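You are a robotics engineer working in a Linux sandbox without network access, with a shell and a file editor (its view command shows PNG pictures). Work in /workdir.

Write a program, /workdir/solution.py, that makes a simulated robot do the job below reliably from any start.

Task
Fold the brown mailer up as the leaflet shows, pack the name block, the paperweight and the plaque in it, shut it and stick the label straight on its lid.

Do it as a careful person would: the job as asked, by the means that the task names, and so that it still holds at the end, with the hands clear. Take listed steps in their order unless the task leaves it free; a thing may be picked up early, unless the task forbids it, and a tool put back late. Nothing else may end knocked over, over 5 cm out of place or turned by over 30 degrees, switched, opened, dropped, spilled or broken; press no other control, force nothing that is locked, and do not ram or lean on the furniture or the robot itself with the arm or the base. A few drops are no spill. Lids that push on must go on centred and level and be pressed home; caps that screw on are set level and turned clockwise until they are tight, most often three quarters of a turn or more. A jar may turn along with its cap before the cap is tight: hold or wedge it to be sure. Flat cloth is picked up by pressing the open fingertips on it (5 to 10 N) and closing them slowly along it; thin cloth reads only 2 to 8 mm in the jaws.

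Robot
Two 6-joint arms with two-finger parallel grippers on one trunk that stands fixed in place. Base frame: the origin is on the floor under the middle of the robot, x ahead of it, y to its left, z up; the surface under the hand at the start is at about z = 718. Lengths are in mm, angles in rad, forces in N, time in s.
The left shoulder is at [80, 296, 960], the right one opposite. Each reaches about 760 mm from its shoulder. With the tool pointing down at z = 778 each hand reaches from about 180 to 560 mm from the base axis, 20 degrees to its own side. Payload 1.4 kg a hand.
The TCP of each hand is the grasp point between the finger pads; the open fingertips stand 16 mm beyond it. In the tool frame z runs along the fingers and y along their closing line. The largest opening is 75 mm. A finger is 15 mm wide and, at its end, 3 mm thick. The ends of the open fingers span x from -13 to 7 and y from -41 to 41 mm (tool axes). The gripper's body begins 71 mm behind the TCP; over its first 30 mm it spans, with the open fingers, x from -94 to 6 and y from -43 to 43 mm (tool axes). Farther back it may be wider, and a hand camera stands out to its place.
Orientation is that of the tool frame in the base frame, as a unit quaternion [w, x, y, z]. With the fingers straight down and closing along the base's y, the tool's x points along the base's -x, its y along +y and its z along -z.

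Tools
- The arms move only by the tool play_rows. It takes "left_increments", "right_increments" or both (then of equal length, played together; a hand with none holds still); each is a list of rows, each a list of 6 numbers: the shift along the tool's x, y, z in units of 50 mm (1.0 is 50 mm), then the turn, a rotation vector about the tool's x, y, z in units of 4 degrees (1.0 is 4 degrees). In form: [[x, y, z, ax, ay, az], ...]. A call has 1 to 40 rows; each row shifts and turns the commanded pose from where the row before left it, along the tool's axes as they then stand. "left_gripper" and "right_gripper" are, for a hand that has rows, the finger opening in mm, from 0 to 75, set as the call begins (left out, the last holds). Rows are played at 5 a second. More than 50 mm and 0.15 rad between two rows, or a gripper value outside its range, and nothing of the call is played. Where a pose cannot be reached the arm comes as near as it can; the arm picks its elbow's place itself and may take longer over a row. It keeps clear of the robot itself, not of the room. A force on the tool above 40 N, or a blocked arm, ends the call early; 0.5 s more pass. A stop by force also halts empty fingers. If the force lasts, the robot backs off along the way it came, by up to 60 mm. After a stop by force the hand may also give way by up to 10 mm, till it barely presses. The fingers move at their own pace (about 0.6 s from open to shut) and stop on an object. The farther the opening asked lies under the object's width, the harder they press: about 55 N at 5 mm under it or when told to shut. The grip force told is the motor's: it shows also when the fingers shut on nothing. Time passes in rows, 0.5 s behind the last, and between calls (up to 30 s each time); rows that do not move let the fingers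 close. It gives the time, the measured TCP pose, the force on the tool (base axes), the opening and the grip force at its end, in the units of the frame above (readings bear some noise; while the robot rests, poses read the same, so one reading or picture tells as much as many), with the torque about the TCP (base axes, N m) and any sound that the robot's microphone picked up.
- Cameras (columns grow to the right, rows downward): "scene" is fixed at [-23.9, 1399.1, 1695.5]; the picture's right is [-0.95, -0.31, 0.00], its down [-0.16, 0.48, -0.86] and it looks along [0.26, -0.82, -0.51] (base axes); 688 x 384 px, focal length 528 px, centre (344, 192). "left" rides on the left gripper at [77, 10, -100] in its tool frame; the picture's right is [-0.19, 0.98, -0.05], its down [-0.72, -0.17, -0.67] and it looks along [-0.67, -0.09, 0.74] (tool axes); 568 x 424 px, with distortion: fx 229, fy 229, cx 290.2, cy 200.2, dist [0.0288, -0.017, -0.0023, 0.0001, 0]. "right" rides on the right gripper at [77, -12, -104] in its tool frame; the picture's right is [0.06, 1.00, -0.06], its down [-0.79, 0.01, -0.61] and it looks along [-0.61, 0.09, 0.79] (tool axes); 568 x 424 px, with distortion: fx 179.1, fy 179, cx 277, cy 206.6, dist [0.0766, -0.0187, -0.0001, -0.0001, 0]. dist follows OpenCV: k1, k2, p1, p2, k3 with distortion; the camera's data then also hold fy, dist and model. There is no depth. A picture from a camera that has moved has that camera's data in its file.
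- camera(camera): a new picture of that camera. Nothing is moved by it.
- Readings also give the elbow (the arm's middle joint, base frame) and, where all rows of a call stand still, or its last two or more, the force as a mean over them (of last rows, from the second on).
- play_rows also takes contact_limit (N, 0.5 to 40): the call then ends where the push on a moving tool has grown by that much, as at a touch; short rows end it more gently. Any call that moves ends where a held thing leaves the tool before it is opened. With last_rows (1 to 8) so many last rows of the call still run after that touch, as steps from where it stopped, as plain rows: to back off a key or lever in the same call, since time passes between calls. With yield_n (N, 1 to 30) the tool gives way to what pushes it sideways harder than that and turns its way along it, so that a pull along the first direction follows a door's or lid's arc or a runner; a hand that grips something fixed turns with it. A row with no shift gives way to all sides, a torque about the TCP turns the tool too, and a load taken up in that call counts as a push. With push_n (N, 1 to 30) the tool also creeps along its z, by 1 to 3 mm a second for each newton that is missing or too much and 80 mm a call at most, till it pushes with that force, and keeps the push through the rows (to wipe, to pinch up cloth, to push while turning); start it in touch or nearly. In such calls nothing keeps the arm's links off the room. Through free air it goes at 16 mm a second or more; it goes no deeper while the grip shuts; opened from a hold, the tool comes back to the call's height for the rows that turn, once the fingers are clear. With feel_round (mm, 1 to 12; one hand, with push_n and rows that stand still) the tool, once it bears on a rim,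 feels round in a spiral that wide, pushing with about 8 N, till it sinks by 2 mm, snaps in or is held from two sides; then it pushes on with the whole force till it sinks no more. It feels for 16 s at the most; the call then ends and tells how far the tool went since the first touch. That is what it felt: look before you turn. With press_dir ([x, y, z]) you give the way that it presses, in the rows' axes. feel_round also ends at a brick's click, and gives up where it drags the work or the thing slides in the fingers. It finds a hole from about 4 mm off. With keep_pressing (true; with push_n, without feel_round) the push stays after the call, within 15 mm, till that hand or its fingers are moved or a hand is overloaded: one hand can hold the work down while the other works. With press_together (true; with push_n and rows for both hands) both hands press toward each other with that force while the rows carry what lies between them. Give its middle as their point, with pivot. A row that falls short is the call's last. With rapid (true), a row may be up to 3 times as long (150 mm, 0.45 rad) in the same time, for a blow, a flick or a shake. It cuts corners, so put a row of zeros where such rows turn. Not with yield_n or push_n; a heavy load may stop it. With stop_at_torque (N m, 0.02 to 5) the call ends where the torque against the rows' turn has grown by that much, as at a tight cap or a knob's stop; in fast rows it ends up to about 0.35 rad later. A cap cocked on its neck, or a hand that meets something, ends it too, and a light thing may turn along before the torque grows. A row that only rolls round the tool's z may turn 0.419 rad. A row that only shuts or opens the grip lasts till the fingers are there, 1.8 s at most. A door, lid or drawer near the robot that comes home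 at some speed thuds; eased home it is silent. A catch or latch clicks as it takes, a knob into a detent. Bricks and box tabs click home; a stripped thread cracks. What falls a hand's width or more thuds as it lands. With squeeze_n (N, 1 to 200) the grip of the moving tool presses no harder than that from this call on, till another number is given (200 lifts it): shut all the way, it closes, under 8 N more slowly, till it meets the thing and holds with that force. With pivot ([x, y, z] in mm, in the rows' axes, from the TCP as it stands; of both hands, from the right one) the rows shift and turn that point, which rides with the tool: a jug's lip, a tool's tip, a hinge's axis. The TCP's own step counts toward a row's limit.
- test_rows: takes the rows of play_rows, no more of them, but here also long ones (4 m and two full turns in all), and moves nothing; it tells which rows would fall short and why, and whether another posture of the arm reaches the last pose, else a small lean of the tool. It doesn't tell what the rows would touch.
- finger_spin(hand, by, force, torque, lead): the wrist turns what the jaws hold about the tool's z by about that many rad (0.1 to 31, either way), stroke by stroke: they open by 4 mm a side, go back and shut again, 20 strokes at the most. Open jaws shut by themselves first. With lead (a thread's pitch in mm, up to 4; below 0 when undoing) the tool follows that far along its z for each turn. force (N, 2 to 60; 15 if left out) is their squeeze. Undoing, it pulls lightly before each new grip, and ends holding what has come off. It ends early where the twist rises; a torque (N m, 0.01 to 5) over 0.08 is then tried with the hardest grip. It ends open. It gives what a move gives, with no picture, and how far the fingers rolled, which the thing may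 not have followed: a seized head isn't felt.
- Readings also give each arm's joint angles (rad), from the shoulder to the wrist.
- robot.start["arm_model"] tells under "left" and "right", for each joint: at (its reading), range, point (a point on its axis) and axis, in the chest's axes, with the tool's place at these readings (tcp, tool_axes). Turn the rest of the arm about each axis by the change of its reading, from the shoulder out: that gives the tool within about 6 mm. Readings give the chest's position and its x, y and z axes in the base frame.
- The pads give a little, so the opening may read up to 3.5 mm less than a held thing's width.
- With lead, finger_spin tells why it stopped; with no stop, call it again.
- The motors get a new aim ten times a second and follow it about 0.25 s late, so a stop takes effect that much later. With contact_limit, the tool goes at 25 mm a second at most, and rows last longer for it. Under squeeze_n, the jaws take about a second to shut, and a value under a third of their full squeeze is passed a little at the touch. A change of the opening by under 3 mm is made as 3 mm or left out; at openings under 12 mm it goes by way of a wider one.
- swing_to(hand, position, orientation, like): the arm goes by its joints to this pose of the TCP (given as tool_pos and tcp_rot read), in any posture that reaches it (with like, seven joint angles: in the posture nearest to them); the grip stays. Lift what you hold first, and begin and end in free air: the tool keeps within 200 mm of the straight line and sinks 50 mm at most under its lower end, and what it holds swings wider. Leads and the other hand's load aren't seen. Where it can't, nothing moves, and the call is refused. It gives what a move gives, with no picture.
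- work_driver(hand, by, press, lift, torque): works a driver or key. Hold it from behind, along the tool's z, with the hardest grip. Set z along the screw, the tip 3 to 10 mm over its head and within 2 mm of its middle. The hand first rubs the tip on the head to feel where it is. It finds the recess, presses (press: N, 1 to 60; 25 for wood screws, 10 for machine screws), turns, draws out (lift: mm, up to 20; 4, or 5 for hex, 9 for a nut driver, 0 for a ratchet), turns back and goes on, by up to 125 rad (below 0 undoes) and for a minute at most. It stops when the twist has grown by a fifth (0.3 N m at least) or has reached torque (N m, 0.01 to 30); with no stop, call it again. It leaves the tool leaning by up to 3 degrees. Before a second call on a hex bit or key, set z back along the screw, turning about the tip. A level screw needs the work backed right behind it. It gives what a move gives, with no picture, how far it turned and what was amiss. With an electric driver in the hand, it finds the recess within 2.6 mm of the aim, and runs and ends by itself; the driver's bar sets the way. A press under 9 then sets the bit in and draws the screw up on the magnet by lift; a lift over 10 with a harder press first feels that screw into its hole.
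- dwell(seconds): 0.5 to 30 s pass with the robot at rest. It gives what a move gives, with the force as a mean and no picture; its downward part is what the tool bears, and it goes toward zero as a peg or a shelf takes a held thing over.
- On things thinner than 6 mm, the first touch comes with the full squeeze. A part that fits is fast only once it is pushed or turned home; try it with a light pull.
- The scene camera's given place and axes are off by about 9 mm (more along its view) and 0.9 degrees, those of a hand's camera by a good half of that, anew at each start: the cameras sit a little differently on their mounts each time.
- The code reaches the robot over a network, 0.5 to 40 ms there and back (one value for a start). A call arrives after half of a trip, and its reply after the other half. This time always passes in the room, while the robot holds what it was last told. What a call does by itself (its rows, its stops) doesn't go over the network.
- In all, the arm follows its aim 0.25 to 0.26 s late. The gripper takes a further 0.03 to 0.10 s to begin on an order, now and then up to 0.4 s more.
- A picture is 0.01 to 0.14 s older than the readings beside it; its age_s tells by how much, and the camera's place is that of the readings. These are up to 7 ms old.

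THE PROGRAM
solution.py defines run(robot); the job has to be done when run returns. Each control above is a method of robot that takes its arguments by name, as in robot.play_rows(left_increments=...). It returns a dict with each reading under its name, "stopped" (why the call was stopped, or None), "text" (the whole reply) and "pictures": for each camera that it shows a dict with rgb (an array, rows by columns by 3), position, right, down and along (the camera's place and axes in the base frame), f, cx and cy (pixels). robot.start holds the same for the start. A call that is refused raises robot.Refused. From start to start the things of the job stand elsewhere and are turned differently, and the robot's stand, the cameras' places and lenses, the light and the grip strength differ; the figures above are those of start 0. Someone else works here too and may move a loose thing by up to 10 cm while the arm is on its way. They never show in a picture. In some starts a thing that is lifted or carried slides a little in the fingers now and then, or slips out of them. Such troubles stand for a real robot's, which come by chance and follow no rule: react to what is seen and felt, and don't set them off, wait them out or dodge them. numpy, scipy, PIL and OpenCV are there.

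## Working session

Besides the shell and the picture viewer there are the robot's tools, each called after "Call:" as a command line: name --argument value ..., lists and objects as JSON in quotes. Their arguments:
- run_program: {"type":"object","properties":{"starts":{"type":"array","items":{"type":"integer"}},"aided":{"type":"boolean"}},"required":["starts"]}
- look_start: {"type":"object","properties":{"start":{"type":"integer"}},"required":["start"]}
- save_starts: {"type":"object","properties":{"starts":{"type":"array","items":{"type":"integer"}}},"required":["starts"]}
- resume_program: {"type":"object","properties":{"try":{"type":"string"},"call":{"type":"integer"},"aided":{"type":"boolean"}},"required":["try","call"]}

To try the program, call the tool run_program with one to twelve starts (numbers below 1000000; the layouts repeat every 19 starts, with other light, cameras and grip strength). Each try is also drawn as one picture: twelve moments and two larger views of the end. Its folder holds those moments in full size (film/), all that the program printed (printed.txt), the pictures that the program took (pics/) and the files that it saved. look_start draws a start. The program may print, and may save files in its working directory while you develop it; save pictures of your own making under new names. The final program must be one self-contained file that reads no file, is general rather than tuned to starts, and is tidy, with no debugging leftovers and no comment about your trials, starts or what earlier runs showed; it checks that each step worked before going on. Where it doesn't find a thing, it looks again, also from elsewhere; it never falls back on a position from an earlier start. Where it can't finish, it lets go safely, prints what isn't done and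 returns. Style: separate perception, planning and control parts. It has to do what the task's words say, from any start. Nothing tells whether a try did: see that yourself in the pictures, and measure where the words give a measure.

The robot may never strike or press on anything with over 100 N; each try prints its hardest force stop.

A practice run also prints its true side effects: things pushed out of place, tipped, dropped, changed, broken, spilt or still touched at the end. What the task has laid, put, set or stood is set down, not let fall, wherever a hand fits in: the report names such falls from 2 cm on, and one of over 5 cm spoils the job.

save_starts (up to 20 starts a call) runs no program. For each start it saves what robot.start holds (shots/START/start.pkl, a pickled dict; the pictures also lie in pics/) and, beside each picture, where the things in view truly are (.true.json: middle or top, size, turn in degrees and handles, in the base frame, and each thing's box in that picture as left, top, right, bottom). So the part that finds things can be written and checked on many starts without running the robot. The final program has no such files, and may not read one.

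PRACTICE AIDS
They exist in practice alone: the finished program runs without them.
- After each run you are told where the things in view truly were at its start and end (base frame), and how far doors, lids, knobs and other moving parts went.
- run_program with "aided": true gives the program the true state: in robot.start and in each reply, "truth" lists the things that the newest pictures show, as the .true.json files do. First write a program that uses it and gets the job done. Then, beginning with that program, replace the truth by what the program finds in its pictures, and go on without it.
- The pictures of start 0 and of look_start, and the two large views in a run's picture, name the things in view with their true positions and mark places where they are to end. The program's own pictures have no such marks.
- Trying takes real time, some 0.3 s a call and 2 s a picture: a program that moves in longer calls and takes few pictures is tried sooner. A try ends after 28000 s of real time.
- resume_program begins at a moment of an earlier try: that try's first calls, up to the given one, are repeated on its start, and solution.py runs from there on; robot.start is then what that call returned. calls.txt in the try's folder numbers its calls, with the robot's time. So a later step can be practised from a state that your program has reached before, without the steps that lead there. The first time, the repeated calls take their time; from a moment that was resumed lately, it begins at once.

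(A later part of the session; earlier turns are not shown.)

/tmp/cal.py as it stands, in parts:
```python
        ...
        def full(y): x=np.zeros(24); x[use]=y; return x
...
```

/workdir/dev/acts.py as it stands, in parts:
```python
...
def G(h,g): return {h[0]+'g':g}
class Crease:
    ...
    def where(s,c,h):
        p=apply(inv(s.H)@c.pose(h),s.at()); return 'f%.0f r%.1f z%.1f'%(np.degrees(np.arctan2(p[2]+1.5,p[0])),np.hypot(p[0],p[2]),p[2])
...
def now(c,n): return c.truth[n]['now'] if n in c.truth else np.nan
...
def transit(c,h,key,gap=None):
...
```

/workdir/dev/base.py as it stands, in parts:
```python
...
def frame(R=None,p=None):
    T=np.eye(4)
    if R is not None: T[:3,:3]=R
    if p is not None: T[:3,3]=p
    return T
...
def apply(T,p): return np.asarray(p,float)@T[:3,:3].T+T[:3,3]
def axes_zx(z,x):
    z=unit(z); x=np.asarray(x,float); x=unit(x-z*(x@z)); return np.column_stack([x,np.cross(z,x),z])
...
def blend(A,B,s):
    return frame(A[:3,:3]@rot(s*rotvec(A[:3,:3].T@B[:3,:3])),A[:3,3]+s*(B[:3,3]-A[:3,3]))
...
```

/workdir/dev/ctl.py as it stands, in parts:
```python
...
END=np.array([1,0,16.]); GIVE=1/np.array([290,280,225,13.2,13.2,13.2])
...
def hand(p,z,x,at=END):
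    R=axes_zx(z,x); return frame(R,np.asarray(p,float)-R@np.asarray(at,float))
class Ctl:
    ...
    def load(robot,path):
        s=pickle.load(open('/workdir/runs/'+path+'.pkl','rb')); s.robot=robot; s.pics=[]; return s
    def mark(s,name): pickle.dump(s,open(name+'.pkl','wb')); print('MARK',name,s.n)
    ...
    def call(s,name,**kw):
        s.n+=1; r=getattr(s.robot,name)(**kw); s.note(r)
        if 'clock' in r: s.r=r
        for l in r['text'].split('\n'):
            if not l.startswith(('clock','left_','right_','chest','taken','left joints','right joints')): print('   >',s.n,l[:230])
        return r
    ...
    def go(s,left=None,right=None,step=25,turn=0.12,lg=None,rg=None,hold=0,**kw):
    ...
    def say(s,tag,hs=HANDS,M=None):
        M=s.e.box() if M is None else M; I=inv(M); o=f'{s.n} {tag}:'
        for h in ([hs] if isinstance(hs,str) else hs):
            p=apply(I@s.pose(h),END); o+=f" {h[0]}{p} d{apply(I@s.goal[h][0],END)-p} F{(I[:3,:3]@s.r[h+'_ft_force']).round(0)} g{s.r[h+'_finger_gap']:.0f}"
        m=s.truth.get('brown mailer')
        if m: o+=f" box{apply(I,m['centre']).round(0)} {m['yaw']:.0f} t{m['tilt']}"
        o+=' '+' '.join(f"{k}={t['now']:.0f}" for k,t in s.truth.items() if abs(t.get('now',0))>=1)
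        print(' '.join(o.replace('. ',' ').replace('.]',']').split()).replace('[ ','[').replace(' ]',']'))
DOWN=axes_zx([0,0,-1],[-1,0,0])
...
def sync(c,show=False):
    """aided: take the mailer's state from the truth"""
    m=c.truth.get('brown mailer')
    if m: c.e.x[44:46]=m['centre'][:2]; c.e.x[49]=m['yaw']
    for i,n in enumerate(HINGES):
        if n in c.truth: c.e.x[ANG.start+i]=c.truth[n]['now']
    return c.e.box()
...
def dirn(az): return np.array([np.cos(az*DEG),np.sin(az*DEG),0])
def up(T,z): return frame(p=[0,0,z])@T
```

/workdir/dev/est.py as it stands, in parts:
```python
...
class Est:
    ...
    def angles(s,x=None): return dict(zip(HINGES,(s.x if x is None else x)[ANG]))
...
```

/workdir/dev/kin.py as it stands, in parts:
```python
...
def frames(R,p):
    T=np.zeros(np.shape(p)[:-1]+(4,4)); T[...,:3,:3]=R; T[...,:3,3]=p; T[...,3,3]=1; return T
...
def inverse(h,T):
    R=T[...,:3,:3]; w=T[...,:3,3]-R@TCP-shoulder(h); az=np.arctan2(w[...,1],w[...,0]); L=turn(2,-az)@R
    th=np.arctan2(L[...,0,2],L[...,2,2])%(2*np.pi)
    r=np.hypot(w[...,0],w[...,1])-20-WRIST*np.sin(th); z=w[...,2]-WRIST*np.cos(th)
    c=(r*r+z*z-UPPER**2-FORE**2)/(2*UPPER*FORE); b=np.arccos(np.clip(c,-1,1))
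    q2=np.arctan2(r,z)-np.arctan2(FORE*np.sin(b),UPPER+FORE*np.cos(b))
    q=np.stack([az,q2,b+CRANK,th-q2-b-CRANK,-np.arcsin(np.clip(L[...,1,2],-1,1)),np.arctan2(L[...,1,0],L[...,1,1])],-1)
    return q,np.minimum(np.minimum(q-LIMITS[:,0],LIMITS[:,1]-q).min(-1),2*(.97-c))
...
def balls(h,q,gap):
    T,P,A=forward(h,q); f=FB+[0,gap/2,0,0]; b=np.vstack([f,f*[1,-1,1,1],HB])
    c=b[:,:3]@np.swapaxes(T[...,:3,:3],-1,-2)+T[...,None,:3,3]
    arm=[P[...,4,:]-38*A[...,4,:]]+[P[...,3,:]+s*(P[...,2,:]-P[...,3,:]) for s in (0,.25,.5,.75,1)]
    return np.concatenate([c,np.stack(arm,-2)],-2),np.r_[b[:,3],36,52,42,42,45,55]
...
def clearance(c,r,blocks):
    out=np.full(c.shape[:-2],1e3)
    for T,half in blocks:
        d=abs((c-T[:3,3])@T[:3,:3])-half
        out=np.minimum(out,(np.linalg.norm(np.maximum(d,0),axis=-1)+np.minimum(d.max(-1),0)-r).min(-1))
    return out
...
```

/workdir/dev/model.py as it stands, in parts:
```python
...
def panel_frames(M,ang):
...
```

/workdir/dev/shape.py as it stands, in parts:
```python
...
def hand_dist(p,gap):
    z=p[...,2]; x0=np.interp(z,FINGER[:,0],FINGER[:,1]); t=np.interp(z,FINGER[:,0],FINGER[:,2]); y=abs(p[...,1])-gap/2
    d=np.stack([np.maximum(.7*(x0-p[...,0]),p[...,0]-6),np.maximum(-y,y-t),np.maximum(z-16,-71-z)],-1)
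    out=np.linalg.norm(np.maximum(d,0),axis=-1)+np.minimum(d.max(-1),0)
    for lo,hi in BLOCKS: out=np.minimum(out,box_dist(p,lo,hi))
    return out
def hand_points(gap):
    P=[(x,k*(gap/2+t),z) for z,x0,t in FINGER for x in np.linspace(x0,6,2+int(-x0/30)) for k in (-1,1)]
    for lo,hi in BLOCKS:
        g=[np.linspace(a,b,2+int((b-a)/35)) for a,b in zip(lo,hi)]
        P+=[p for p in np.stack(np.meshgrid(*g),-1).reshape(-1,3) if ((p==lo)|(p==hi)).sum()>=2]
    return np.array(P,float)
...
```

```bash
cd /workdir; cat dev/est.py dev/shape.py; cat runs/043_start8/solution.py
```

```text
from model import *
DEG=np.pi/180
HINGES=NAMES[1:]
def chain_of(n):
    return [] if PAN[n][0] is None else [n]+chain_of(PAN[n][0])
UNDER=np.array([[h in chain_of(n) for h in HINGES] for n in NAMES])
# per arm: 6 joint offsets, 4 sag, 3 base shift, 3 base turn, 3 mount shift, 3 mount turn
ARM_MEAN=np.r_[np.zeros(6),.03,.15,.4,.6,np.zeros(12)]
ARM_SD=np.r_[.7,1,1,1.7,1.7,1.7,.05,.1,.2,.3,5,5,5,.8,1,.5,4.5,4.5,5.5,.6,.6,.6]
ARM={'left':slice(0,22),'right':slice(22,44)}
BOX=slice(44,50); ANG=slice(50,66); JIT=slice(66,72); NX=72
JIT_SD=np.r_[.35,.35,.35,.12,.12,.12]
TIP=np.array([5.1,1.7,15.7])
class Est:
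    def __init__(s,start):
        s.kin={h:Kin(start,h) for h in HANDS}
        s.mount={h:inv(read_pose(start,h))@cam_pose(start['pictures'][h]) for h in HANDS}
        s.x=np.zeros(NX); sd=np.full(NX,1e-3)
        for h in HANDS: s.x[ARM[h]]=ARM_MEAN; sd[ARM[h]]=ARM_SD
        s.P=np.diag(sd**2)
    def forget(s,idx,val,sd):
        idx=np.arange(NX)[idx]
        if val is not None: s.x[idx]=val
        s.P[idx,:]=0; s.P[:,idx]=0; s.P[idx,idx]=np.square(sd)
    def loosen(s,xy=5,yaw=3):
        s.P[BOX,BOX]+=np.diag(np.square([xy,xy,0,0,0,yaw]))
    def box(s,x=None):
        b=(s.x if x is None else x)[BOX]; return frame(rot(np.r_[b[3:5],0]*DEG)@rot([0,0,b[5]*DEG]),b[:3])
    def angles(s,x=None): return dict(zip(HINGES,(s.x if x is None else x)[ANG]))
    def twists(s,h,q):
        F,P,A=s.kin[h].chain(q); tcp=F[:3,3]
        pts=np.array([(P[1]+P[2])/2,(P[2]+P[3])/2,P[4],P[5],apply(F,[-44,0,-110])]); w=9.8e-3*np.array([1.3,1,.4,.35,.7])
        g=np.array([np.cross(w[j-1:]@(pts[j-1:]-P[j]),[0,0,-1])@A[j] for j in range(1,5)])
        Jm=np.c_[np.cross(A,tcp-P),A]*DEG; I=np.eye(3)
        return np.vstack([Jm,Jm[1:5]*g[:,None],np.c_[I,0*I],np.c_[np.cross(I,tcp-P[0]),I]*DEG])
    def tool(s,h,r,x=None):
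        T=read_pose(r,h); e=(s.x if x is None else x)[ARM[h]][:16]@s.twists(h,np.array(r[h+'_joint angles'])[J])
        return frame(rot(e[3:])@T[:3,:3],T[:3,3]+e[:3])
    def to_reading(s,h,T,q):
        U=T
        for _ in range(2):
            q,err=s.kin[h].ik(U,q); e=s.x[ARM[h]][:16]@s.twists(h,q)
            U=frame(rot(-e[3:])@T[:3,:3],T[:3,3]-e[:3])
        return U,q,err
    def cam_mount(s,h,x=None):
        m=(s.x if x is None else x)[ARM[h]][16:]; C=s.mount[h]
        return frame(rot(m[3:]*DEG)@C[:3,:3],C[:3,3]+m[:3])
    def camera(s,h,r,x=None):
        x=s.x if x is None else x; T=s.tool(h,r,x); j=x[JIT]
        return frame(rot(j[3:]*DEG)@T[:3,:3],T[:3,3]+j[:3])@s.cam_mount(h,x)
    def see_tips(s,h,r,pic):
        v=View(pic,s.cam_mount(h)); g=r[h+'_finger_gap']; n=0
        for k in (-1,1):
            v.T=s.cam_mount(h); uv=find_tip(v,g,k)
            if uv is None: continue
            p=np.array([TIP[0],k*(g/2+TIP[1]),TIP[2]]); x=s.x.copy()
            for _ in range(3):
                f=lambda x:v.project(p,s.cam_mount(h,x))
                H=np.zeros((2,NX))
                for i in range(ARM[h].start+16,ARM[h].stop): H[:,i]=(f(x+.1*np.eye(NX)[i])-f(x))/.1
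                S=H@s.P@H.T+.5**2*np.eye(2); G=s.P@H.T@np.linalg.inv(S); e=uv-f(x)+H@(x-s.x)
                x=s.x+G@e
            if e@np.linalg.solve(S,e)<20: s.x=x; s.P=s.P-G@H@s.P; n+=1
        return n
    def edge_points(s,x,E,face):
        F=panel_frames(s.box(x),s.angles(x)); Fs=np.array([F[n] for n in NAMES])[E[:,0].astype(int)]
        P=np.einsum('nij,nj->ni',Fs[:,:3],np.c_[E[:,1:3],face*HALF,np.ones(len(E))])
        return F,P,np.einsum('nij,nj->ni',Fs[:,:3,:2],E[:,3:5]),Fs[:,:3,2]
    def jacobian(s,h,r,x,F,P,k,g):
        T=s.tool(h,r,x); tcp=T[:3,3]; c=s.camera(h,r,x)[:3,3]
        H=np.zeros((len(P),NX)); tw=-np.c_[g,np.cross(P-tcp,g)]
        H[:,ARM[h]]=np.c_[tw@s.twists(h,np.array(r[h+'_joint angles'])[J]).T,-g@T[:3,:3],-np.cross(P-c,g)@T[:3,:3]*DEG]
        H[:,JIT]=tw*[1,1,1,DEG,DEG,DEG]
        H[:,BOX]=np.c_[g,np.cross(P-x[BOX][:3],g)*DEG]
        for i,n in enumerate(HINGES):
            _,c,d,_=PAN[n]
            H[:,ANG.start+i]=UNDER[k,i]*(np.cross(P-apply(F[n],[c[0],c[1],0]),g)@(F[n][:3,:3]@[d[1],-d[0],0]))*DEG
        return H
    def see_box(s,h,r,pic,reaches=(20,12,6,3,3),least=25):
        s.forget(JIT,0,JIT_SD); x=s.x.copy(); v=View(pic); hh,wd=v.rgb.shape[:2]; Pi=np.linalg.inv(s.P)
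        E0=EDGES[EDGES[:,5]==0]
        for reach in reaches:
            v.T=s.camera(h,r,x); c=v.T[:3,3]
            F,P,N,Z=s.edge_points(x,E0,np.zeros(len(E0))); face=np.sign(((c-P)*Z).sum(1)); Z=Z*face[:,None]; P=P+HALF*Z
            uv=v.project(P); vis=(uv[:,0]>6)&(uv[:,0]<wd-7)&(uv[:,1]>6)&(uv[:,1]<hh-7)
            for d in (4,7):
                for n in NAMES:
                    I=inv(F[n]); a=apply(I,c); b=apply(I,P+d*N)-a; t=-a[2]/(b[:,2]+1e-9)
                    vis&=~((t>0)&inside(n,a+b*t[:,None])&(E0[:,0]!=NAMES.index(n)))
            if vis.sum()<least: return 0
            E,P,N,Z,uv,face=E0[vis],P[vis],N[vis],Z[vis],uv[vis],face[vis]
            t=v.project(P+np.cross(Z,N))-uv; t/=np.linalg.norm(t,axis=1)[:,None]; nr=np.c_[t[:,1],-t[:,0]]
            nr*=np.sign(((v.project(P+N)-uv)*nr).sum(1))[:,None]
            w=np.maximum(((v.project(P-2*HALF*Z)-uv)*nr).sum(1),0)
            off,q=measure(v,uv,nr,w,reach); ok=q>3
            if ok.sum()<least: return 0
            tgt=(uv+nr*off[:,None])[ok]; E,nr,face=E[ok],nr[ok],face[ok]
            for it in range(6):
                v.T=s.camera(h,r,x); F,P,_,_=s.edge_points(x,E,face); uv=v.project(P)
                e=((uv-tgt)*nr).sum(1); g=np.stack([((v.project(P+.1*a)-uv)*nr).sum(1)/.1 for a in np.eye(3)],1)
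                H=s.jacobian(h,r,x,F,P,E[:,0].astype(int),g)
                wt=1/(1+(e/max(.7,reach*.5*.7**it))**2)**2/.6**2
                A=Pi+H.T@(wt[:,None]*H)
                x=x-np.linalg.solve(A,H.T@(wt*e)+Pi@(x-s.x))
        n=int((abs(e)<1).sum()); s.last=(tgt,e)
        if n<least or n<.6*len(e): return 0
        s.x=x; s.P=np.linalg.inv(A)
        return n
def draw(e,h,r,pic,k=2):
    v=View(pic,e.camera(h,r)); im=cv2.resize(v.rgb,None,fx=k,fy=k,interpolation=cv2.INTER_CUBIC)
    F=panel_frames(e.box(),e.angles())
    for n in NAMES:
        o=np.array(PAN[n][3],float); o=np.concatenate([np.linspace(a,b,max(2,int(np.linalg.norm(b-a)/4))) for a,b in zip(o,np.roll(o,-1,0))])
        for p in v.project(apply(F[n],np.c_[o,0*o[:,0]])): cv2.circle(im,tuple(np.round((p+.5)*k-.5).astype(int).tolist()),1,(0,0,255),-1)
    return im
from est import *
# finger sections: z, least x, thickness
FINGER=np.array([(-71,-94,23),(-50,-92,21),(-40,-62,17),(-25,-40,11),(-10,-25,6),(5,-13,3.5),(16,-4,2.5)])
BLOCKS=np.array([[(-94,-45,-101),(6,45,-71)],[(-74,-30,-185),(-14,30,-101)],[(-94,-22,-130),(-70,22,-101)],[(70,-22,-120),(98,22,-92)],[(-14,-12,-122),(70,12,-100)]],float)
def box_dist(p,lo,hi):
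    d=np.maximum(lo-p,p-hi); return np.linalg.norm(np.maximum(d,0),axis=-1)+np.minimum(d.max(-1),0)
def hand_dist(p,gap):
    z=p[...,2]; x0=np.interp(z,FINGER[:,0],FINGER[:,1]); t=np.interp(z,FINGER[:,0],FINGER[:,2]); y=abs(p[...,1])-gap/2
    d=np.stack([np.maximum(.7*(x0-p[...,0]),p[...,0]-6),np.maximum(-y,y-t),np.maximum(z-16,-71-z)],-1)
    out=np.linalg.norm(np.maximum(d,0),axis=-1)+np.minimum(d.max(-1),0)
    for lo,hi in BLOCKS: out=np.minimum(out,box_dist(p,lo,hi))
    return out
def hand_points(gap):
    P=[(x,k*(gap/2+t),z) for z,x0,t in FINGER for x in np.linspace(x0,6,2+int(-x0/30)) for k in (-1,1)]
    for lo,hi in BLOCKS:
        g=[np.linspace(a,b,2+int((b-a)/35)) for a,b in zip(lo,hi)]
        P+=[p for p in np.stack(np.meshgrid(*g),-1).reshape(-1,3) if ((p==lo)|(p==hi)).sum()>=2]
    return np.array(P,float)
def panel_points(step=6):
    out={}
    for n in NAMES:
        o=np.array(PAN[n][3],float); g=np.stack(np.meshgrid(*[np.arange(a+step/2,b,step) for a,b in zip(o.min(0),o.max(0))]),-1).reshape(-1,2)
        e=np.concatenate([np.linspace(a,b,2+int(np.linalg.norm(b-a)/3)) for a,b in zip(o,np.roll(o,-1,0))]); g=np.vstack([g[inside(n,g)],e]); out[n]=np.c_[g,0*g[:,0]]
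    return out
PPTS=panel_points()
def panel_gaps(T,gap,ang,M=np.eye(4),under=8):
    F=panel_frames(M,ang); d={n:hand_dist(apply(inv(T)@F[n],PPTS[n]),gap).min()-1.5 for n in NAMES}
    d['table']=apply(inv(M)@T,hand_points(gap)[hand_points(gap)[:,2]<0])[:,2].min()+1.5
    return {n:int(round(v)) for n,v in d.items() if v<under}
def hands_gap(A,ga,B,gb):
    return min(hand_dist(apply(inv(A)@B,hand_points(gb)),ga).min(),hand_dist(apply(inv(B)@A,hand_points(ga)),gb).min())
import sys,time; sys.path.insert(0,'/workdir/dev')
from acts import *
def run(robot):
    c=Ctl.load(robot,'042_start8/edge'); M=c.e.box(); X=[1,0,0]
    C=Crease(M,'back',10,-1,40); pin=pin_keys(M,[10,-38],lean(-90,52),X,18); R=207;a=20
    K=lambda f:C.key(f,R-5*(f/35)**2,a,7-f/30,min(1.2,f/15))
    c.mark('edge')
    for fs in [(1,2,4,8,12,16,20,24,28,31)]: duo(c,'right',[K(f) for f in fs],pin[-1]); c.say('lift','right')
    duo(c,'right',[K(f) for f in (25,20,15,12)]+[C.key(12,R+12,20)],pin[-1]); c.say('rest','right')
    if now(c,'lid')<1: return
    C=Crease(M,'back',10,-1,0)
    c.go(right=[C.key(0,222,50,dz=30),C.key(0,218,50,dz=12),C.key(0,213,50,dz=4),C.key(0,203,50,1,dz=4),C.key(2,195,50,3,dz=4),C.key(8,180,55,2)],rg=0); c.say('under','right')
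    la=lambda f:np.interp(f,[70,140],[55,28])
    for fr in ([(20,180),(30,180)],[(40,180),(50,180),(60,175),(70,160)],[(80,120),(90,80),(100,62),(110,55)],[(120,52),(130,52),(140,52),(143,52)]):
        c.go(right=[C.key(f,r,la(f),lift=240/r) for f,r in fr],step=20); c.say('f%d'%fr[-1][0],'right')
        if now(c,'back')<8: return
    c.go(left=pin[2:0:-1])
    for y,z in [(-38,40),(-50,90),(-55,120),(-40,150),(-20,170)]:
        c.go(left=M@hand([10,y,z],lean(-90,60),X)); c.say('unbend')
    c.call('dwell',seconds=4)
    c.go(left=M@hand([10,-120,120],lean(-90,60),X)); c.say('unbent')
    c.go(right=[C.key(f,55,la(f)) for f in range(140,59,-20)]+[C.key(30,130,52)]); c.say('off','right')
    c.mark('back')
    M=sync(c); C=Crease(M,'front',40,1,0); pin=pin_keys(M,[40,18],lean(0,20),X,14); f0=now(c,'front')
    transit(c,'left',C.key(0,85,50,dz=25),0); transit(c,'right',pin[0],0)
    c.go(right=pin,left=C.key(f0-8,62,50)); c.say('pin')
    la=lambda f:np.interp(f,[70,140],[50,40])
    c.go(left=[C.key(f,45,la(f),lift=5) for f in np.linspace(f0,144,14)]); c.say('f140')
    c.call('dwell',seconds=10)
    c.go(left=[C.key(f,45,la(f)) for f in range(140,59,-20)]+[C.key(40,80,50)]); c.go(right=pin[::-1]); c.say('off'); c.mark('front')
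```

```bash
cd /workdir; ls runs/043_start8 runs/043_start8/film; cat runs/043_start8/calls.txt | tail -5; cat show_true.py mont.py crop.py dev/maps.py
```

```text
runs/043_start8:
back.pkl
calls.txt
edge.pkl
film
film.png
front.pkl
printed.txt
solution.py

runs/043_start8/film:
00_14s.png
01_22s.png
02_33s.png
03_39s.png
04_46s.png
05_52s.png
06_63s.png
07_68s.png
08_75s.png
09_84s.png
10_100s.png
11_104s.png
45 86.0 s play_rows
46 89.4 s play_rows
47 99.9 s dwell
48 101.8 s play_rows
49 103.6 s play_rows
import json,sys,glob
def things(s):
    d={}
    for f in sorted(glob.glob(f'shots/{s}/pics/*.true.json')):
        for t in json.load(open(f))['things']:
            d[t['name']]=t
    return d
if __name__=='__main__':
    for s in range(19):
        d=things(s)
        print(s)
        for n in ['brown mailer','name block','paperweight','plaque','label']:
            if n in d: print('   ',n,d[n]['centre'],d[n]['size'],d[n]['yaw'],d[n]['tilt'])
        print('    other',[n.replace('brown mailer ','') for n in d if n not in ['brown mailer','name block','paperweight','plaque','label'] and 'wall' not in n and 'ear' not in n])
import sys,glob
from PIL import Image,ImageDraw
# mont.py cols scale rot180 files...
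c=int(sys.argv[1]);sc=float(sys.argv[2]);ro=int(sys.argv[3]);fs=sys.argv[4:]
ims=[Image.open(f).convert('RGB') for f in fs]
w=int(max(i.width for i in ims)*sc);h=int(max(i.height for i in ims)*sc)
o=Image.new('RGB',(c*w,-(-len(ims)//c)*h))
for k,(i,f) in enumerate(zip(ims,fs)):
    if ro and 'scene' not in f: i=i.rotate(180)
    i=i.resize((int(i.width*sc),int(i.height*sc)),Image.LANCZOS)
    ImageDraw.Draw(i).text((2,2),f.split('/')[-1][:-4],fill=(255,0,0))
    o.paste(i,((k%c)*w,(k//c)*h))
o.save('/workdir/v/a.png')
import sys
from PIL import Image,ImageDraw
# crop.py cols scale x0,y0,x1,y1 files...
c=int(sys.argv[1]);sc=float(sys.argv[2]);b=tuple(map(int,sys.argv[3].split(',')));fs=sys.argv[4:]
w=int((b[2]-b[0])*sc);h=int((b[3]-b[1])*sc)
o=Image.new('RGB',(c*w,-(-len(fs)//c)*h))
for k,f in enumerate(fs):
    i=Image.open(f).convert('RGB').crop(b).resize((w,h),Image.BICUBIC)
    if 'left' in f or 'right' in f: i=i.rotate(180)
    ImageDraw.Draw(i).text((2,2),f.split('/')[-1][:-4],fill=(255,0,0))
    o.paste(i,((k%c)*w,(k//c)*h))
o.save('/workdir/v/a.png')
import sys,pickle,json,glob; sys.path.insert(0,'/workdir/dev')
from model import *
def things(s):
    T={}
    for f in glob.glob(f'/workdir/shots/{s}/pics/*.true.json'):
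        d=json.load(open(f)); d=d if isinstance(d,list) else d.get('things',d)
        for t in d: T[t['name']]=t
    return T
if __name__=='__main__':
    ims=[]
    for s in range(19):
        st=pickle.load(open(f'/workdir/shots/{s}/start.pkl','rb')); T=things(s); m=T['brown mailer']; z=m['centre'][2]
        X,Y=np.meshgrid(np.arange(800,50,-3.5),np.arange(600,-520,-3.5),indexing='ij'); P=np.dstack([X,Y,0*X+z])
        im=View(st['pictures']['scene']).sample(P)
        for h in HANDS:
            a=View(st['pictures'][h]).sample(P); k=(a.mean(-1)>70)&(np.linalg.norm(P-st['pictures'][h]['position'],axis=-1)<520); im[k]=a[k]
        px=lambda p:(int((600-p[1])/3.5),int((800-p[0])/3.5))
        M=frame(rot([0,0,-np.pi/2]),[350,0,0])
        for n in NAMES: cv2.polylines(im,[np.array([px(p) for p in apply(M,np.c_[PAN[n][3],np.zeros(len(PAN[n][3]))])])],True,(0,0,255),1)
        for n,t in T.items():
            if not n.startswith('brown') and 'centre' in t: cv2.circle(im,px(t['centre']),7,(255,0,0),1)
        cv2.putText(im,str(s),(2,14),0,.5,(255,0,0),2); ims.append(im)
    ims.append(0*im)
    cv2.imwrite('/workdir/v/a.png',np.vstack([np.hstack(ims[i:i+4]) for i in range(0,20,4)])[...,::-1])
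```

View /workdir/start0/pics/000_scene.png

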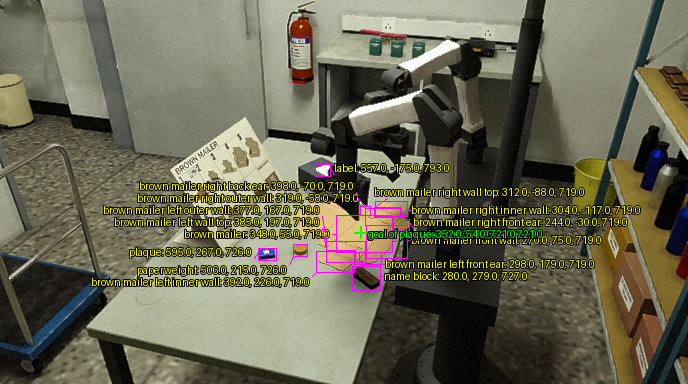

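View /workdir/runs/043_start8/film.png

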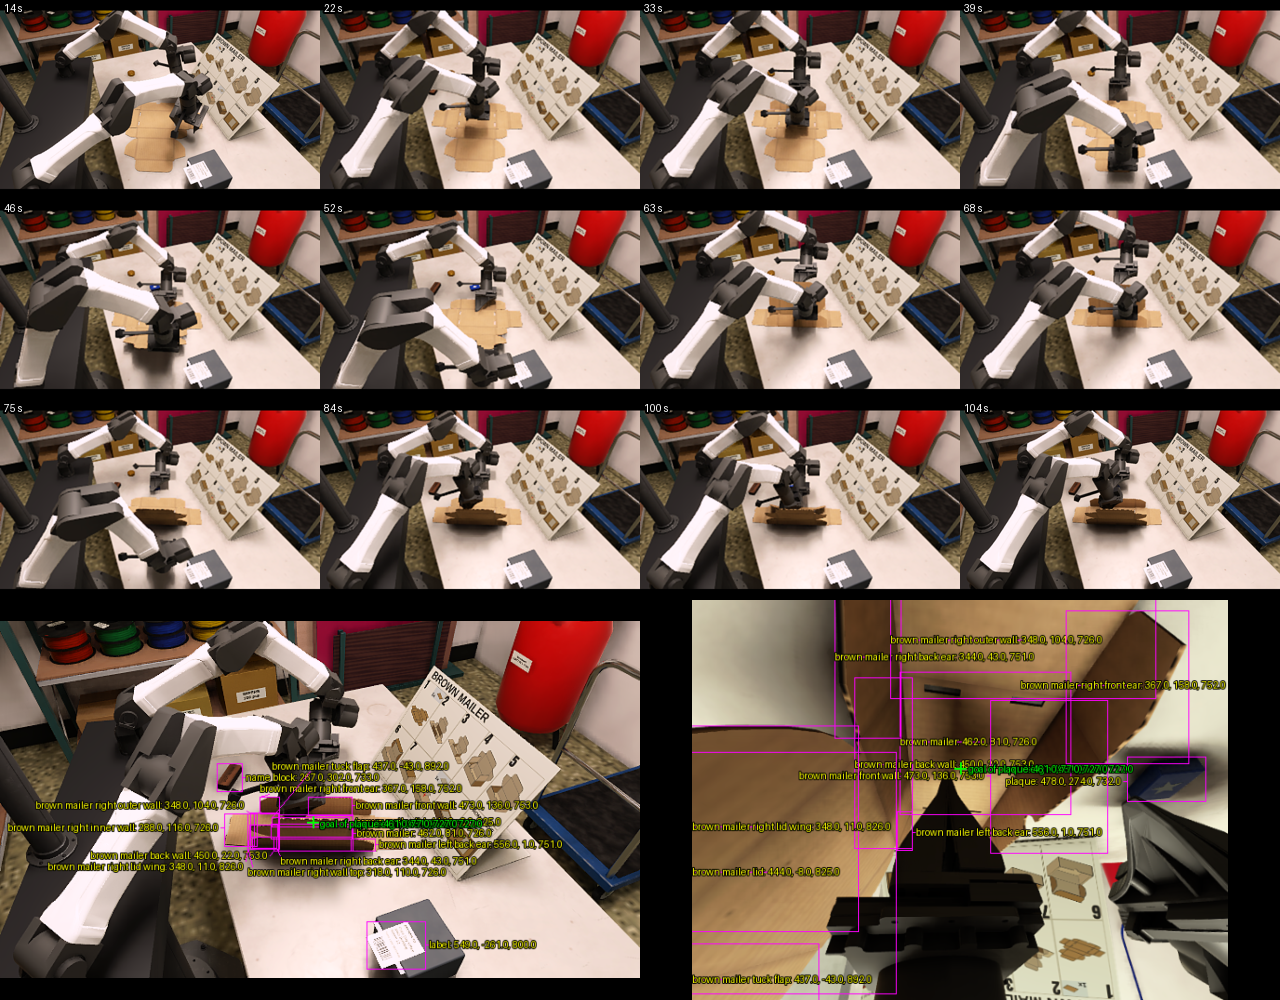

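```bash
cd /workdir; python3 dev/maps.py
```

```text
(no output)
```

View /workdir/v/a.png

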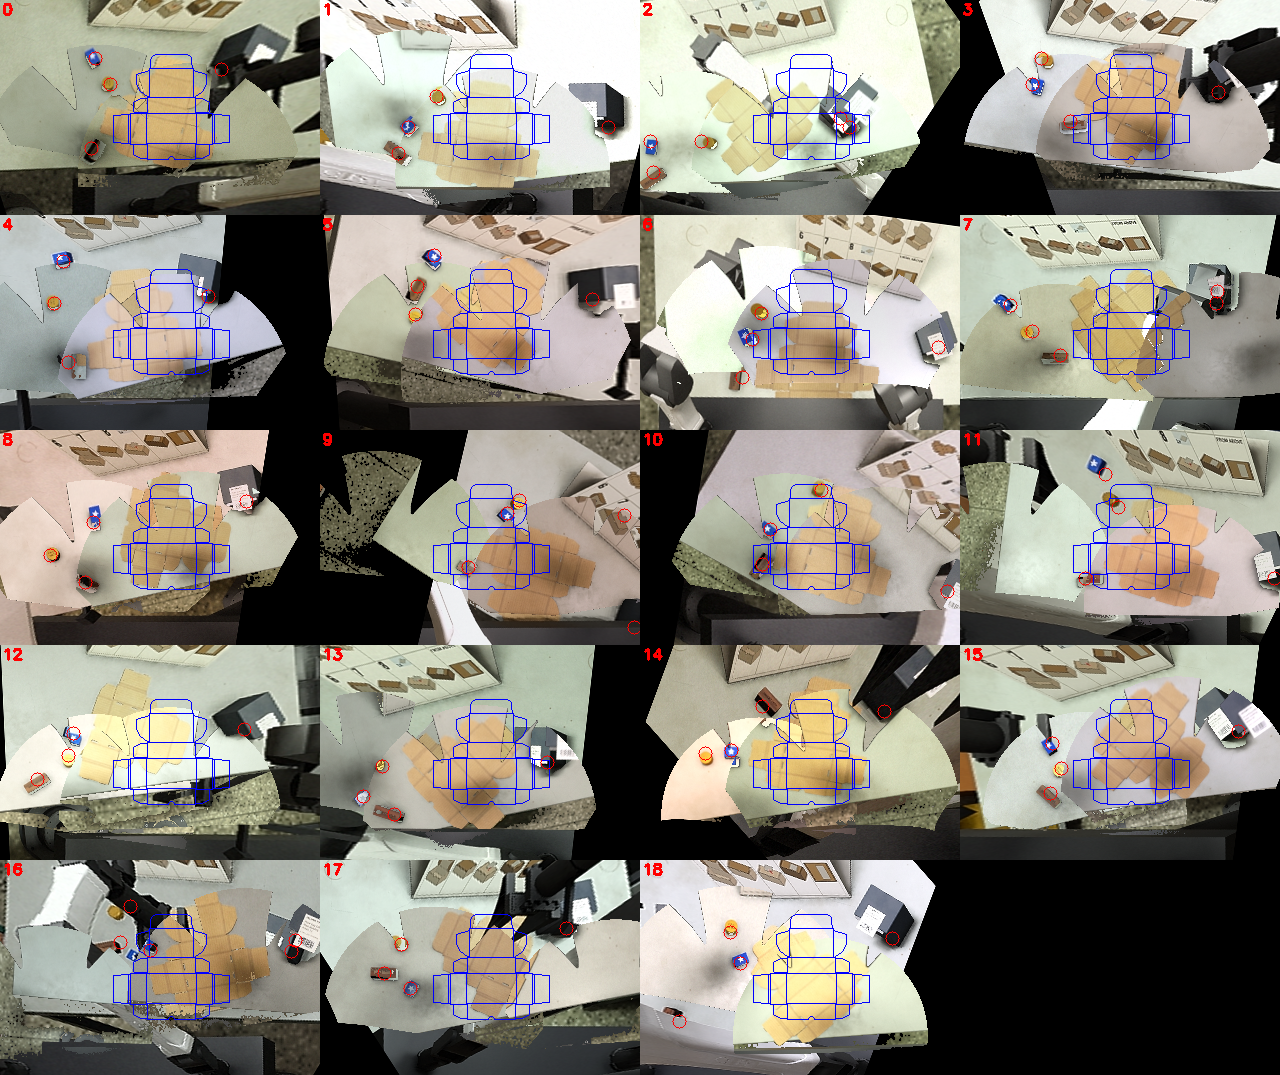

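```bash
cd /workdir; cat >> dev/acts.py <<'E'
def boxpose(M,x,y,yaw): return frame(rot([0,0,yaw*DEG]),[x,y,M[2,3]])
def carry(c,h,N,x=30,roll=1,lift=12):
    M=sync(c); f=now(c,'front'); F=panel_frames(np.eye(4),{'front':f})['front']
    K=lambda r:F@hand([x,-53.5-r,0],[0,1,0],[roll,0,0])
    transit(c,h,M@K(70),30); c.go(**{h:M@K(28)}); c.go(**G(h,0),hold=4); c.say('grip',h)
    c.go(**{h:[up(M,lift)@K(28)]+[up(blend(M,N,s),lift)@K(28) for s in np.linspace(0,1,12)]+[N@K(28)]}); c.say('set',h)
    c.go(**G(h,30),hold=3); c.go(**{h:N@K(80)}); sync(c); c.say('off',h)
def park(c,h): transit(c,h,frame(DOWN,[300,300*SIDE[h],900]))
E
cat > solution.py <<'E'
import sys,time; sys.path.insert(0,'/workdir/dev')
from acts import *
def run(robot):
    c=Ctl.load(robot,'043_start8/front'); M=c.e.box()
    park(c,'right')
    carry(c,'left',boxpose(M,400,0,215)); park(c,'left')
    carry(c,'right',boxpose(M,370,0,270)); c.mark('B')
E
```

```text
(no output)
```

Call:
resume_program --try "043_start8" --call 49 --aided true

```text
start 8: the program ran to its end; ended at 146 s after 14 calls; force stops 0; side effects: none; picture: runs/044_start8/film.png
truly, at the start (base frame, mm): brown mailer middle [458.0, 58.0, 726.0], turned 168.0 degrees; name block middle [267.0, 302.0, 733.0], turned 65.0 degrees; brown mailer inside top [457.0, 54.0, 727.0], turned 168.0 degrees; paperweight middle [361.0, 422.0, 732.0], turned -68.0 degrees; plaque middle [478.0, 274.0, 732.0], turned -171.0 degrees; label middle [549.0, -261.0, 800.0], turned -78.0 degrees; brown mailer right lid wing middle [330.0, -80.0, 726.0], turned to 0.0 degrees (shut 90.0, open 0.0); brown mailer right back ear middle [335.0, 2.0, 726.0], turned to 0.0 degrees (shut 90.0, open 0.0); brown mailer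 lid middle [425.0, -99.0, 726.0], turned to -0.0 degrees (shut 90.0, open 0.0); brown mailer back wall middle [441.0, -21.0, 726.0], turned to -0.0 degrees (shut 90.0, open 0.0); brown mailer right front ear middle [368.0, 158.0, 726.0], turned to -0.0 degrees (shut 90.0, open 0.0); brown mailer tuck flap middle [410.0, -173.0, 726.0], turned to -0.0 degrees (shut 90.0, open 0.0); brown mailer right outer wall middle [344.0, 82.0, 726.0], turned to -0.0 degrees (shut 90.0, open 0.0); brown mailer right wall top middle [314.0, 88.0, 726.0], turned to 0.0 degrees (shut 90.0, open 0.0); brown mailer right inner wall middle [284.0, 94.0, 726.0], turned to 0.0 degrees (shut 90.0, open 0.0); brown mailer left lid wing middle [520.0, -119.0, 726.0], turned to 0.0 degrees (shut 90.0, open 0.0)
truly, at the end (base frame, mm): brown mailer middle [373.0, -1.0, 726.0], turned -90.0 degrees; brown mailer inside top [377.0, -1.0, 727.0], turned -90.0 degrees; paperweight middle [361.0, 422.0, 732.0], turned -68.0 degrees; plaque middle [478.0, 274.0, 732.0], turned -171.0 degrees; label middle [549.0, -261.0, 800.0], turned -78.0 degrees; brown mailer front wall middle [317.0, 0.0, 753.0], turned to 83.6 degrees (shut 90.0, open 0.0); brown mailer right front ear middle [316.0, -109.0, 752.0], turned to -0.6 degrees (shut 90.0, open 0.0); brown mailer right outer wall middle [373.0, -117.0, 726.0], turned to 0.0 degrees (shut 90.0, open 0.0); brown mailer back wall middle [434.0, -1.0, 752.0], turned to 74.1 degrees (shut 90.0, open 0.0); brown mailer left front ear middle [317.0, 108.0, 752.0], turned to -0.6 degrees (shut 90.0, open 0.0); brown mailer right wall top middle [373.0, -147.0, 726.0], turned to 0.0 degrees (shut 90.0, open 0.0); brown mailer lid middle [468.0, -1.0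, 823.0], turned to -14.7 degrees (shut 90.0, open 0.0); brown mailer right back ear middle [434.0, -109.0, 751.0], turned to -1.2 degrees (shut 90.0, open 0.0); brown mailer right lid wing middle [468.0, -98.0, 824.0], turned to -0.0 degrees (shut 90.0, open 0.0); brown mailer left outer wall middle [374.0, 115.0, 726.0], turned to 0.5 degrees (shut 90.0, open 0.0); brown mailer right inner wall middle [372.0, -178.0, 726.0], turned to 0.0 degrees (shut 90.0, open 0.0)
truly, parts that move: brown mailer right lid wing turns from 90 (shut) to 0 (open) degrees: 0 at the start, 0 to 0 on the way, -0 at the end; brown mailer right back ear turns from 90 (shut) to 0 (open) degrees: 0 at the start, -3.2 to 0 on the way, -1.2 at the end; brown mailer lid turns from 90 (shut) to 0 (open) degrees: -0 at the start, -33.2 to 21.2 on the way, -14.7 at the end; brown mailer back wall turns from 90 (shut) to 0 (open) degrees: -0 at the start, -0 to 136.5 on the way, 74.1 at the end; brown mailer right front ear turns from 90 (shut) to 0 (open) degrees: -0 at the start, -14.1 to -0 on the way, -0.6 at the end; brown mailer tuck flap turns from 90 (shut) to 0 (open) degrees: -0 at the start, -2 to 5.3 on the way, -1.4 at the end; brown mailer right outer wall turns from 90 (shut) to 0 (open) degrees: -0 at the start, -0 to 0.1 on the way, 0 at the end; brown mailer right wall top turns from 90 (shut) to 0 (open) degrees: 0 at the start, 0 to 0 on the way, 0 at the end
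53 grip: l[30.7 -52.5 27.3] d[-0.7 -4 0.6] F[-1 -1 1] g2 box[0 3 0] 169 t0 front=84 back=76 bearR=-1 lid=-15
54 set: l[105.8 73.9 28.3] d[1.1 -0.2 -0.4] F[3 -2 2] g2 box[44 91 0] -145 t0 front=84 back=75 bearR=-1 lid=-15
56 off: l[30.7 -63.5 78.1] d[0.1 0.9 1.5] F[-1 2 -2] g30 box[-0 0 0] -145 t0 front=84 back=75 lid=-15 bearR=-1
60 grip: r[27.6 -55.2 26.9] d[2.4 -1.2 0.9] F[1 -0 1] g2 box[-0 1 0] -145 t0 front=84 back=74 bearR=-1 lid=-15
61 set: r[86.3 -26.8 27.2] d[2.5 1.2 0.6] F[4 2 1] g2 box[24 -15 0] -90 t0 front=84 back=74 bearR=-1 lid=-15
63 off: r[28 -67.4 78] d[1 2.6 1.6] F[0 0 -2] g30 box[-0 0 0] -90 t0 front=84 back=74 lid=-15 bearR=-1
MARK B 63
```

```bash
cd /workdir; cat > dev/search.py <<'E'
from acts import *
def ori(az,le,ro):
    """wrist leans by le toward az; before leaning the camera side points to azimuth ro"""
    return rot(le*DEG*dirn(az+90))@axes_zx([0,0,-1],dirn(ro))
def at(p,R,e=END): return frame(R,np.asarray(p,float)-R@np.asarray(e,float))
CAND=[(az,le,ro) for le in range(0,71,10) for az in (range(-180,180,15) if le else [0]) for ro in range(-180,180,15)]
RS=np.array([ori(*k) for k in CAND])
def BP(x,y,yaw,z=722): return frame(rot([0,0,yaw*DEG]),[x,y,z])
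POSES=[BP(370,0,-90),BP(370,50,-75),BP(370,-50,-105),BP(400,0,-105),BP(400,0,-75)]
def scores(h,p,ang,skip=(),gap=0,e=END,poses=POSES,RS=RS):
    T=frames(RS,np.asarray(p)-RS@e); m=np.min([inverse(h,M@T)[1] for M in poses],0)
    F=panel_frames(np.eye(4),ang); P=np.vstack([apply(F[n],PPTS[n]) for n in NAMES if n not in skip]); P=P[(P[:,2]>2)&(np.linalg.norm(P-p,axis=1)>16)][::2]
    g=np.full(len(T),-99.); HP=hand_points(gap); HP=HP[HP[:,2]<-5]
    for i in np.where(m>0)[0]:
        g[i]=min(hand_dist(apply(inv(T[i]),P),gap).min()-1.5,apply(T[i],HP)[:,2].min()-5)
    q=inverse(h,poses[0]@T)[0]; b=clearance(*balls(h,q,gap),BODY)
    return m,g,b
E
cat > /tmp/s1.py <<'E'
import sys; sys.path.insert(0,'/workdir/dev')
from search import *
for name,y in (('fearR',-82),('bearR',82)):
    S=[]
    for f in (0,30,60,90,120,140):
        ang=dict(front=84,back=82,lid=5); ang[name]=f
        p=apply(panel_frames(np.eye(4),ang)[name],[85+38,y,-7])
        m,g,b=scores('right',p,ang); s=np.minimum(np.minimum(m*40,g),b); S.append(s)
        print(name,f,p,[(CAND[i],round(s[i],1)) for i in np.argsort(-s)[:5]])
    S=np.array(S)
    for rng in (slice(0,6),slice(0,3),slice(2,6),slice(3,6)):
        s=S[rng].min(0); print('const',rng,[(CAND[i],S[:,i].round().tolist()) for i in np.argsort(-s)[:4]])
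E
time python3 /tmp/s1.py | sed 's/np.float64//g'
```

```text
fearR 0 [123.  -63.4  27.6] [((0, 60, -75), (10.7)), ((0, 50, -90), (10.7)), ((0, 70, -75), (10.3)), ((15, 50, -75), (10.2)), ((0, 60, -90), (9.9))]
fearR 30 [121.4 -43.6  29.7] [((0, 60, -60), (10.9)), ((0, 50, -75), (10.6)), ((0, 60, -75), (10.6)), ((0, 40, -75), (10.5)), ((0, 70, -75), (10.1))]
fearR 60 [110.1 -27.2  31.4] [((-15, 50, -75), (11.4)), ((0, 60, -60), (11.3)), ((-15, 40, -75), (11.2)), ((-30, 40, -90), (11.1)), ((-15, 50, -60), (10.6))]
fearR 90 [ 92.  -18.7  32.3] [((-15, 60, -90), (12.6)), ((-15, 50, -90), (12.4)), ((-15, 60, -105), (12.4)), ((-15, 60, -75), (12.4)), ((-15, 60, -120), (11.5))]
fearR 120 [ 72.1 -20.3  32.1] [((-15, 60, -75), (11.2)), ((0, 60, -105), (11.0)), ((-15, 60, -90), (10.3)), ((-15, 60, -120), (10.1)), ((-15, 60, -105), (9.9))]
fearR 140 [ 60.4 -26.9  31.5] [((15, 40, -150), (8.6)), ((60, 20, 0), (8.6)), ((30, 30, 0), (8.3)), ((0, 50, -120), (8.3)), ((-15, 50, -45), (8.0))]
const slice(0, 6, None) [((-15, 50, -120), [7.0, 8.0, 10.0, 10.0, 9.0, 7.0]), ((0, 40, -150), [7.0, 7.0, 10.0, 10.0, 9.0, 7.0]), ((15, 40, -150), [7.0, 7.0, 10.0, 11.0, 10.0, 9.0]), ((0, 50, -120), [7.0, 7.0, 9.0, 11.0, 10.0, 8.0])]
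const slice(0, 3, None) [((0, 60, -75), [11.0, 11.0, 10.0, 7.0, -5.0, -3.0]), ((0, 70, -75), [10.0, 10.0, 10.0, 11.0, -2.0, -0.0]), ((0, 50, -75), [9.0, 11.0, 10.0, -5.0, -8.0, -6.0]), ((-15, 40, -90), [9.0, 10.0, 10.0, 1.0, 1.0, 5.0])]
const slice(2, 6, None) [((15, 40, -150), [7.0, 7.0, 10.0, 11.0, 10.0, 9.0]), ((0, 50, -120), [7.0, 7.0, 9.0, 11.0, 10.0, 8.0]), ((-15, 60, -75), [5.0, 8.0, 11.0, 12.0, 11.0, 8.0]), ((-15, 50, -45), [3.0, 6.0, 8.0, 10.0, 8.0, 8.0])]
const slice(3, 6, None) [((15, 40, -150), [7.0, 7.0, 10.0, 11.0, 10.0, 9.0]), ((0, 50, -120), [7.0, 7.0, 9.0, 11.0, 10.0, 8.0]), ((-15, 60, -75), [5.0, 8.0, 11.0, 12.0, 11.0, 8.0]), ((-15, 50, -45), [3.0, 6.0, 8.0, 10.0, 8.0, 8.0])]
bearR 0 [123.   64.4  27.2] [((-15, 60, -105), (9.9)), ((-30, 60, -105), (9.8)), ((-15, 50, -90), (9.8)), ((-15, 50, -75), (9.6)), ((-15, 60, -90), (9.3))]
bearR 30 [121.4  44.7  30. ] [((0, 50, -105), (10.4)), ((-15, 50, -105), (10.4)), ((0, 40, -90), (10.2)), ((-45, 50, -120), (10.1)), ((0, 50, -60), (10.1))]
bearR 60 [110.1  28.3  32.3] [((0, 40, -105), (10.7)), ((0, 50, -120), (10.7)), ((0, 50, -105), (10.6)), ((-30, 50, -135), (10.6)), ((-15, 40, -120), (10.6))]
bearR 90 [92.  19.8 33.5] [((-15, 50, -135), (11.4)), ((-15, 50, -120), (11.1)), ((-15, 40, -120), (11.0)), ((-15, 60, -120), (10.9)), ((0, 50, -120), (10.8))]
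bearR 120 [72.1 21.4 33.3] [((-45, 50, 15), (11.4)), ((-45, 40, -150), (11.2)), ((-30, 40, -150), (11.0)), ((-30, 40, 30), (11.0)), ((-45, 40, 15), (10.9))]
bearR 140 [60.4 28.  32.4] [((-30, 50, 30), (11.3)), ((-30, 50, 15), (11.0)), ((-45, 40, 15), (11.0)), ((-60, 40, 0), (11.0)), ((-60, 40, 15), (10.9))]
const slice(0, 6, None) [((-30, 60, -120), [9.0, 10.0, 10.0, 8.0, 8.0, 8.0]), ((-60, 50, -120), [7.0, 9.0, 8.0, 8.0, 9.0, 8.0]), ((-30, 50, -135), [7.0, 9.0, 11.0, 11.0, 9.0, 8.0]), ((-30, 50, -150), [7.0, 8.0, 10.0, 11.0, 11.0, 9.0])]
const slice(0, 3, None) [((-15, 60, -105), [10.0, 10.0, 10.0, 11.0, 8.0, 1.0]), ((-15, 50, -90), [10.0, 10.0, 10.0, 7.0, -12.0, -16.0]), ((-15, 50, -75), [10.0, 10.0, 10.0, -7.0, -11.0, -16.0]), ((-15, 60, -90), [9.0, 9.0, 10.0, 10.0, -0.0, -10.0])]
const slice(2, 6, None) [((-60, 40, -150), [3.0, 6.0, 9.0, 10.0, 10.0, 10.0]), ((-60, 40, 30), [3.0, 6.0, 9.0, 9.0, 9.0, 11.0]), ((-45, 40, -150), [4.0, 7.0, 9.0, 11.0, 11.0, 9.0]), ((-30, 50, -150), [7.0, 8.0, 10.0, 11.0, 11.0, 9.0])]
const slice(3, 6, None) [((-45, 40, 30), [2.0, 5.0, 9.0, 10.0, 10.0, 11.0]), ((-60, 40, 15), [1.0, 4.0, 7.0, 10.0, 10.0, 11.0]), ((-60, 40, -150), [3.0, 6.0, 9.0, 10.0, 10.0, 10.0]), ((-45, 30, 30), [-0.0, 4.0, 7.0, 10.0, 10.0, 10.0])]
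real	0m9.603s
user	0m9.661s
sys	0m0.100s
```

```bash
cd /workdir; cat >> dev/acts.py <<'E'
def ori(az,le,ro,k=1):
    if k<0: az,ro=180-az,180-ro
    return rot(le*DEG*dirn(az+90))@axes_zx([0,0,-1],dirn(ro))
def at(p,R,e=END): return frame(R,np.asarray(p,float)-R@np.asarray(e,float))
def pin2(c,h,M,x=25,y=0,f=10,gap=50,le=35):
    k=-SIDE[h]; K=lambda z:M@at([k*x,y,z],ori(0,le,0,k))
    transit(c,h,K(25),gap); c.go(**{h:[K(6),K(1.3),(K(1.3),-f*Z)]}); return [K(1.3),K(25)]
E
cat > solution.py <<'E'
import sys,time; sys.path.insert(0,'/workdir/dev')
from acts import *
def ear(c,h,name,y,R,f1,hold):
    M=sync(c); ang=c.e.angles()
    def K(f,r=36,off=5,load=0):
        F=panel_frames(np.eye(4),{**ang,name:f})[name]; k=-SIDE[h]
        return M@at(apply(F,[k*(85+r),y,-off]),R),load*(M@F)[:3,2]
    transit(c,h,K(0,40,16),0)
    for fs in ([0,15,30,45,60],[75,90,105,120],[130,140],[f1]):
        c.go(**{h:[K(f,load=min(2.5,f/15)) for f in fs]}); c.say('f%d'%fs[-1],h)
    c.call('dwell',seconds=hold)
    c.go(**{h:[K(f) for f in range(130,50,-15)]}); c.say('off',h)
def run(robot):
    c=Ctl.load(robot,'044_start8/B'); M=c.e.box()
    park(c,'right'); off=pin2(c,'left',M); c.say('pin')
    ear(c,'right','fearR',-80,ori(0,45,-135),155,1)
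    ear(c,'right','bearR',80,ori(-30,50,-135),145,10)
    c.mark('ears')
E
```

```text
(no output)
```

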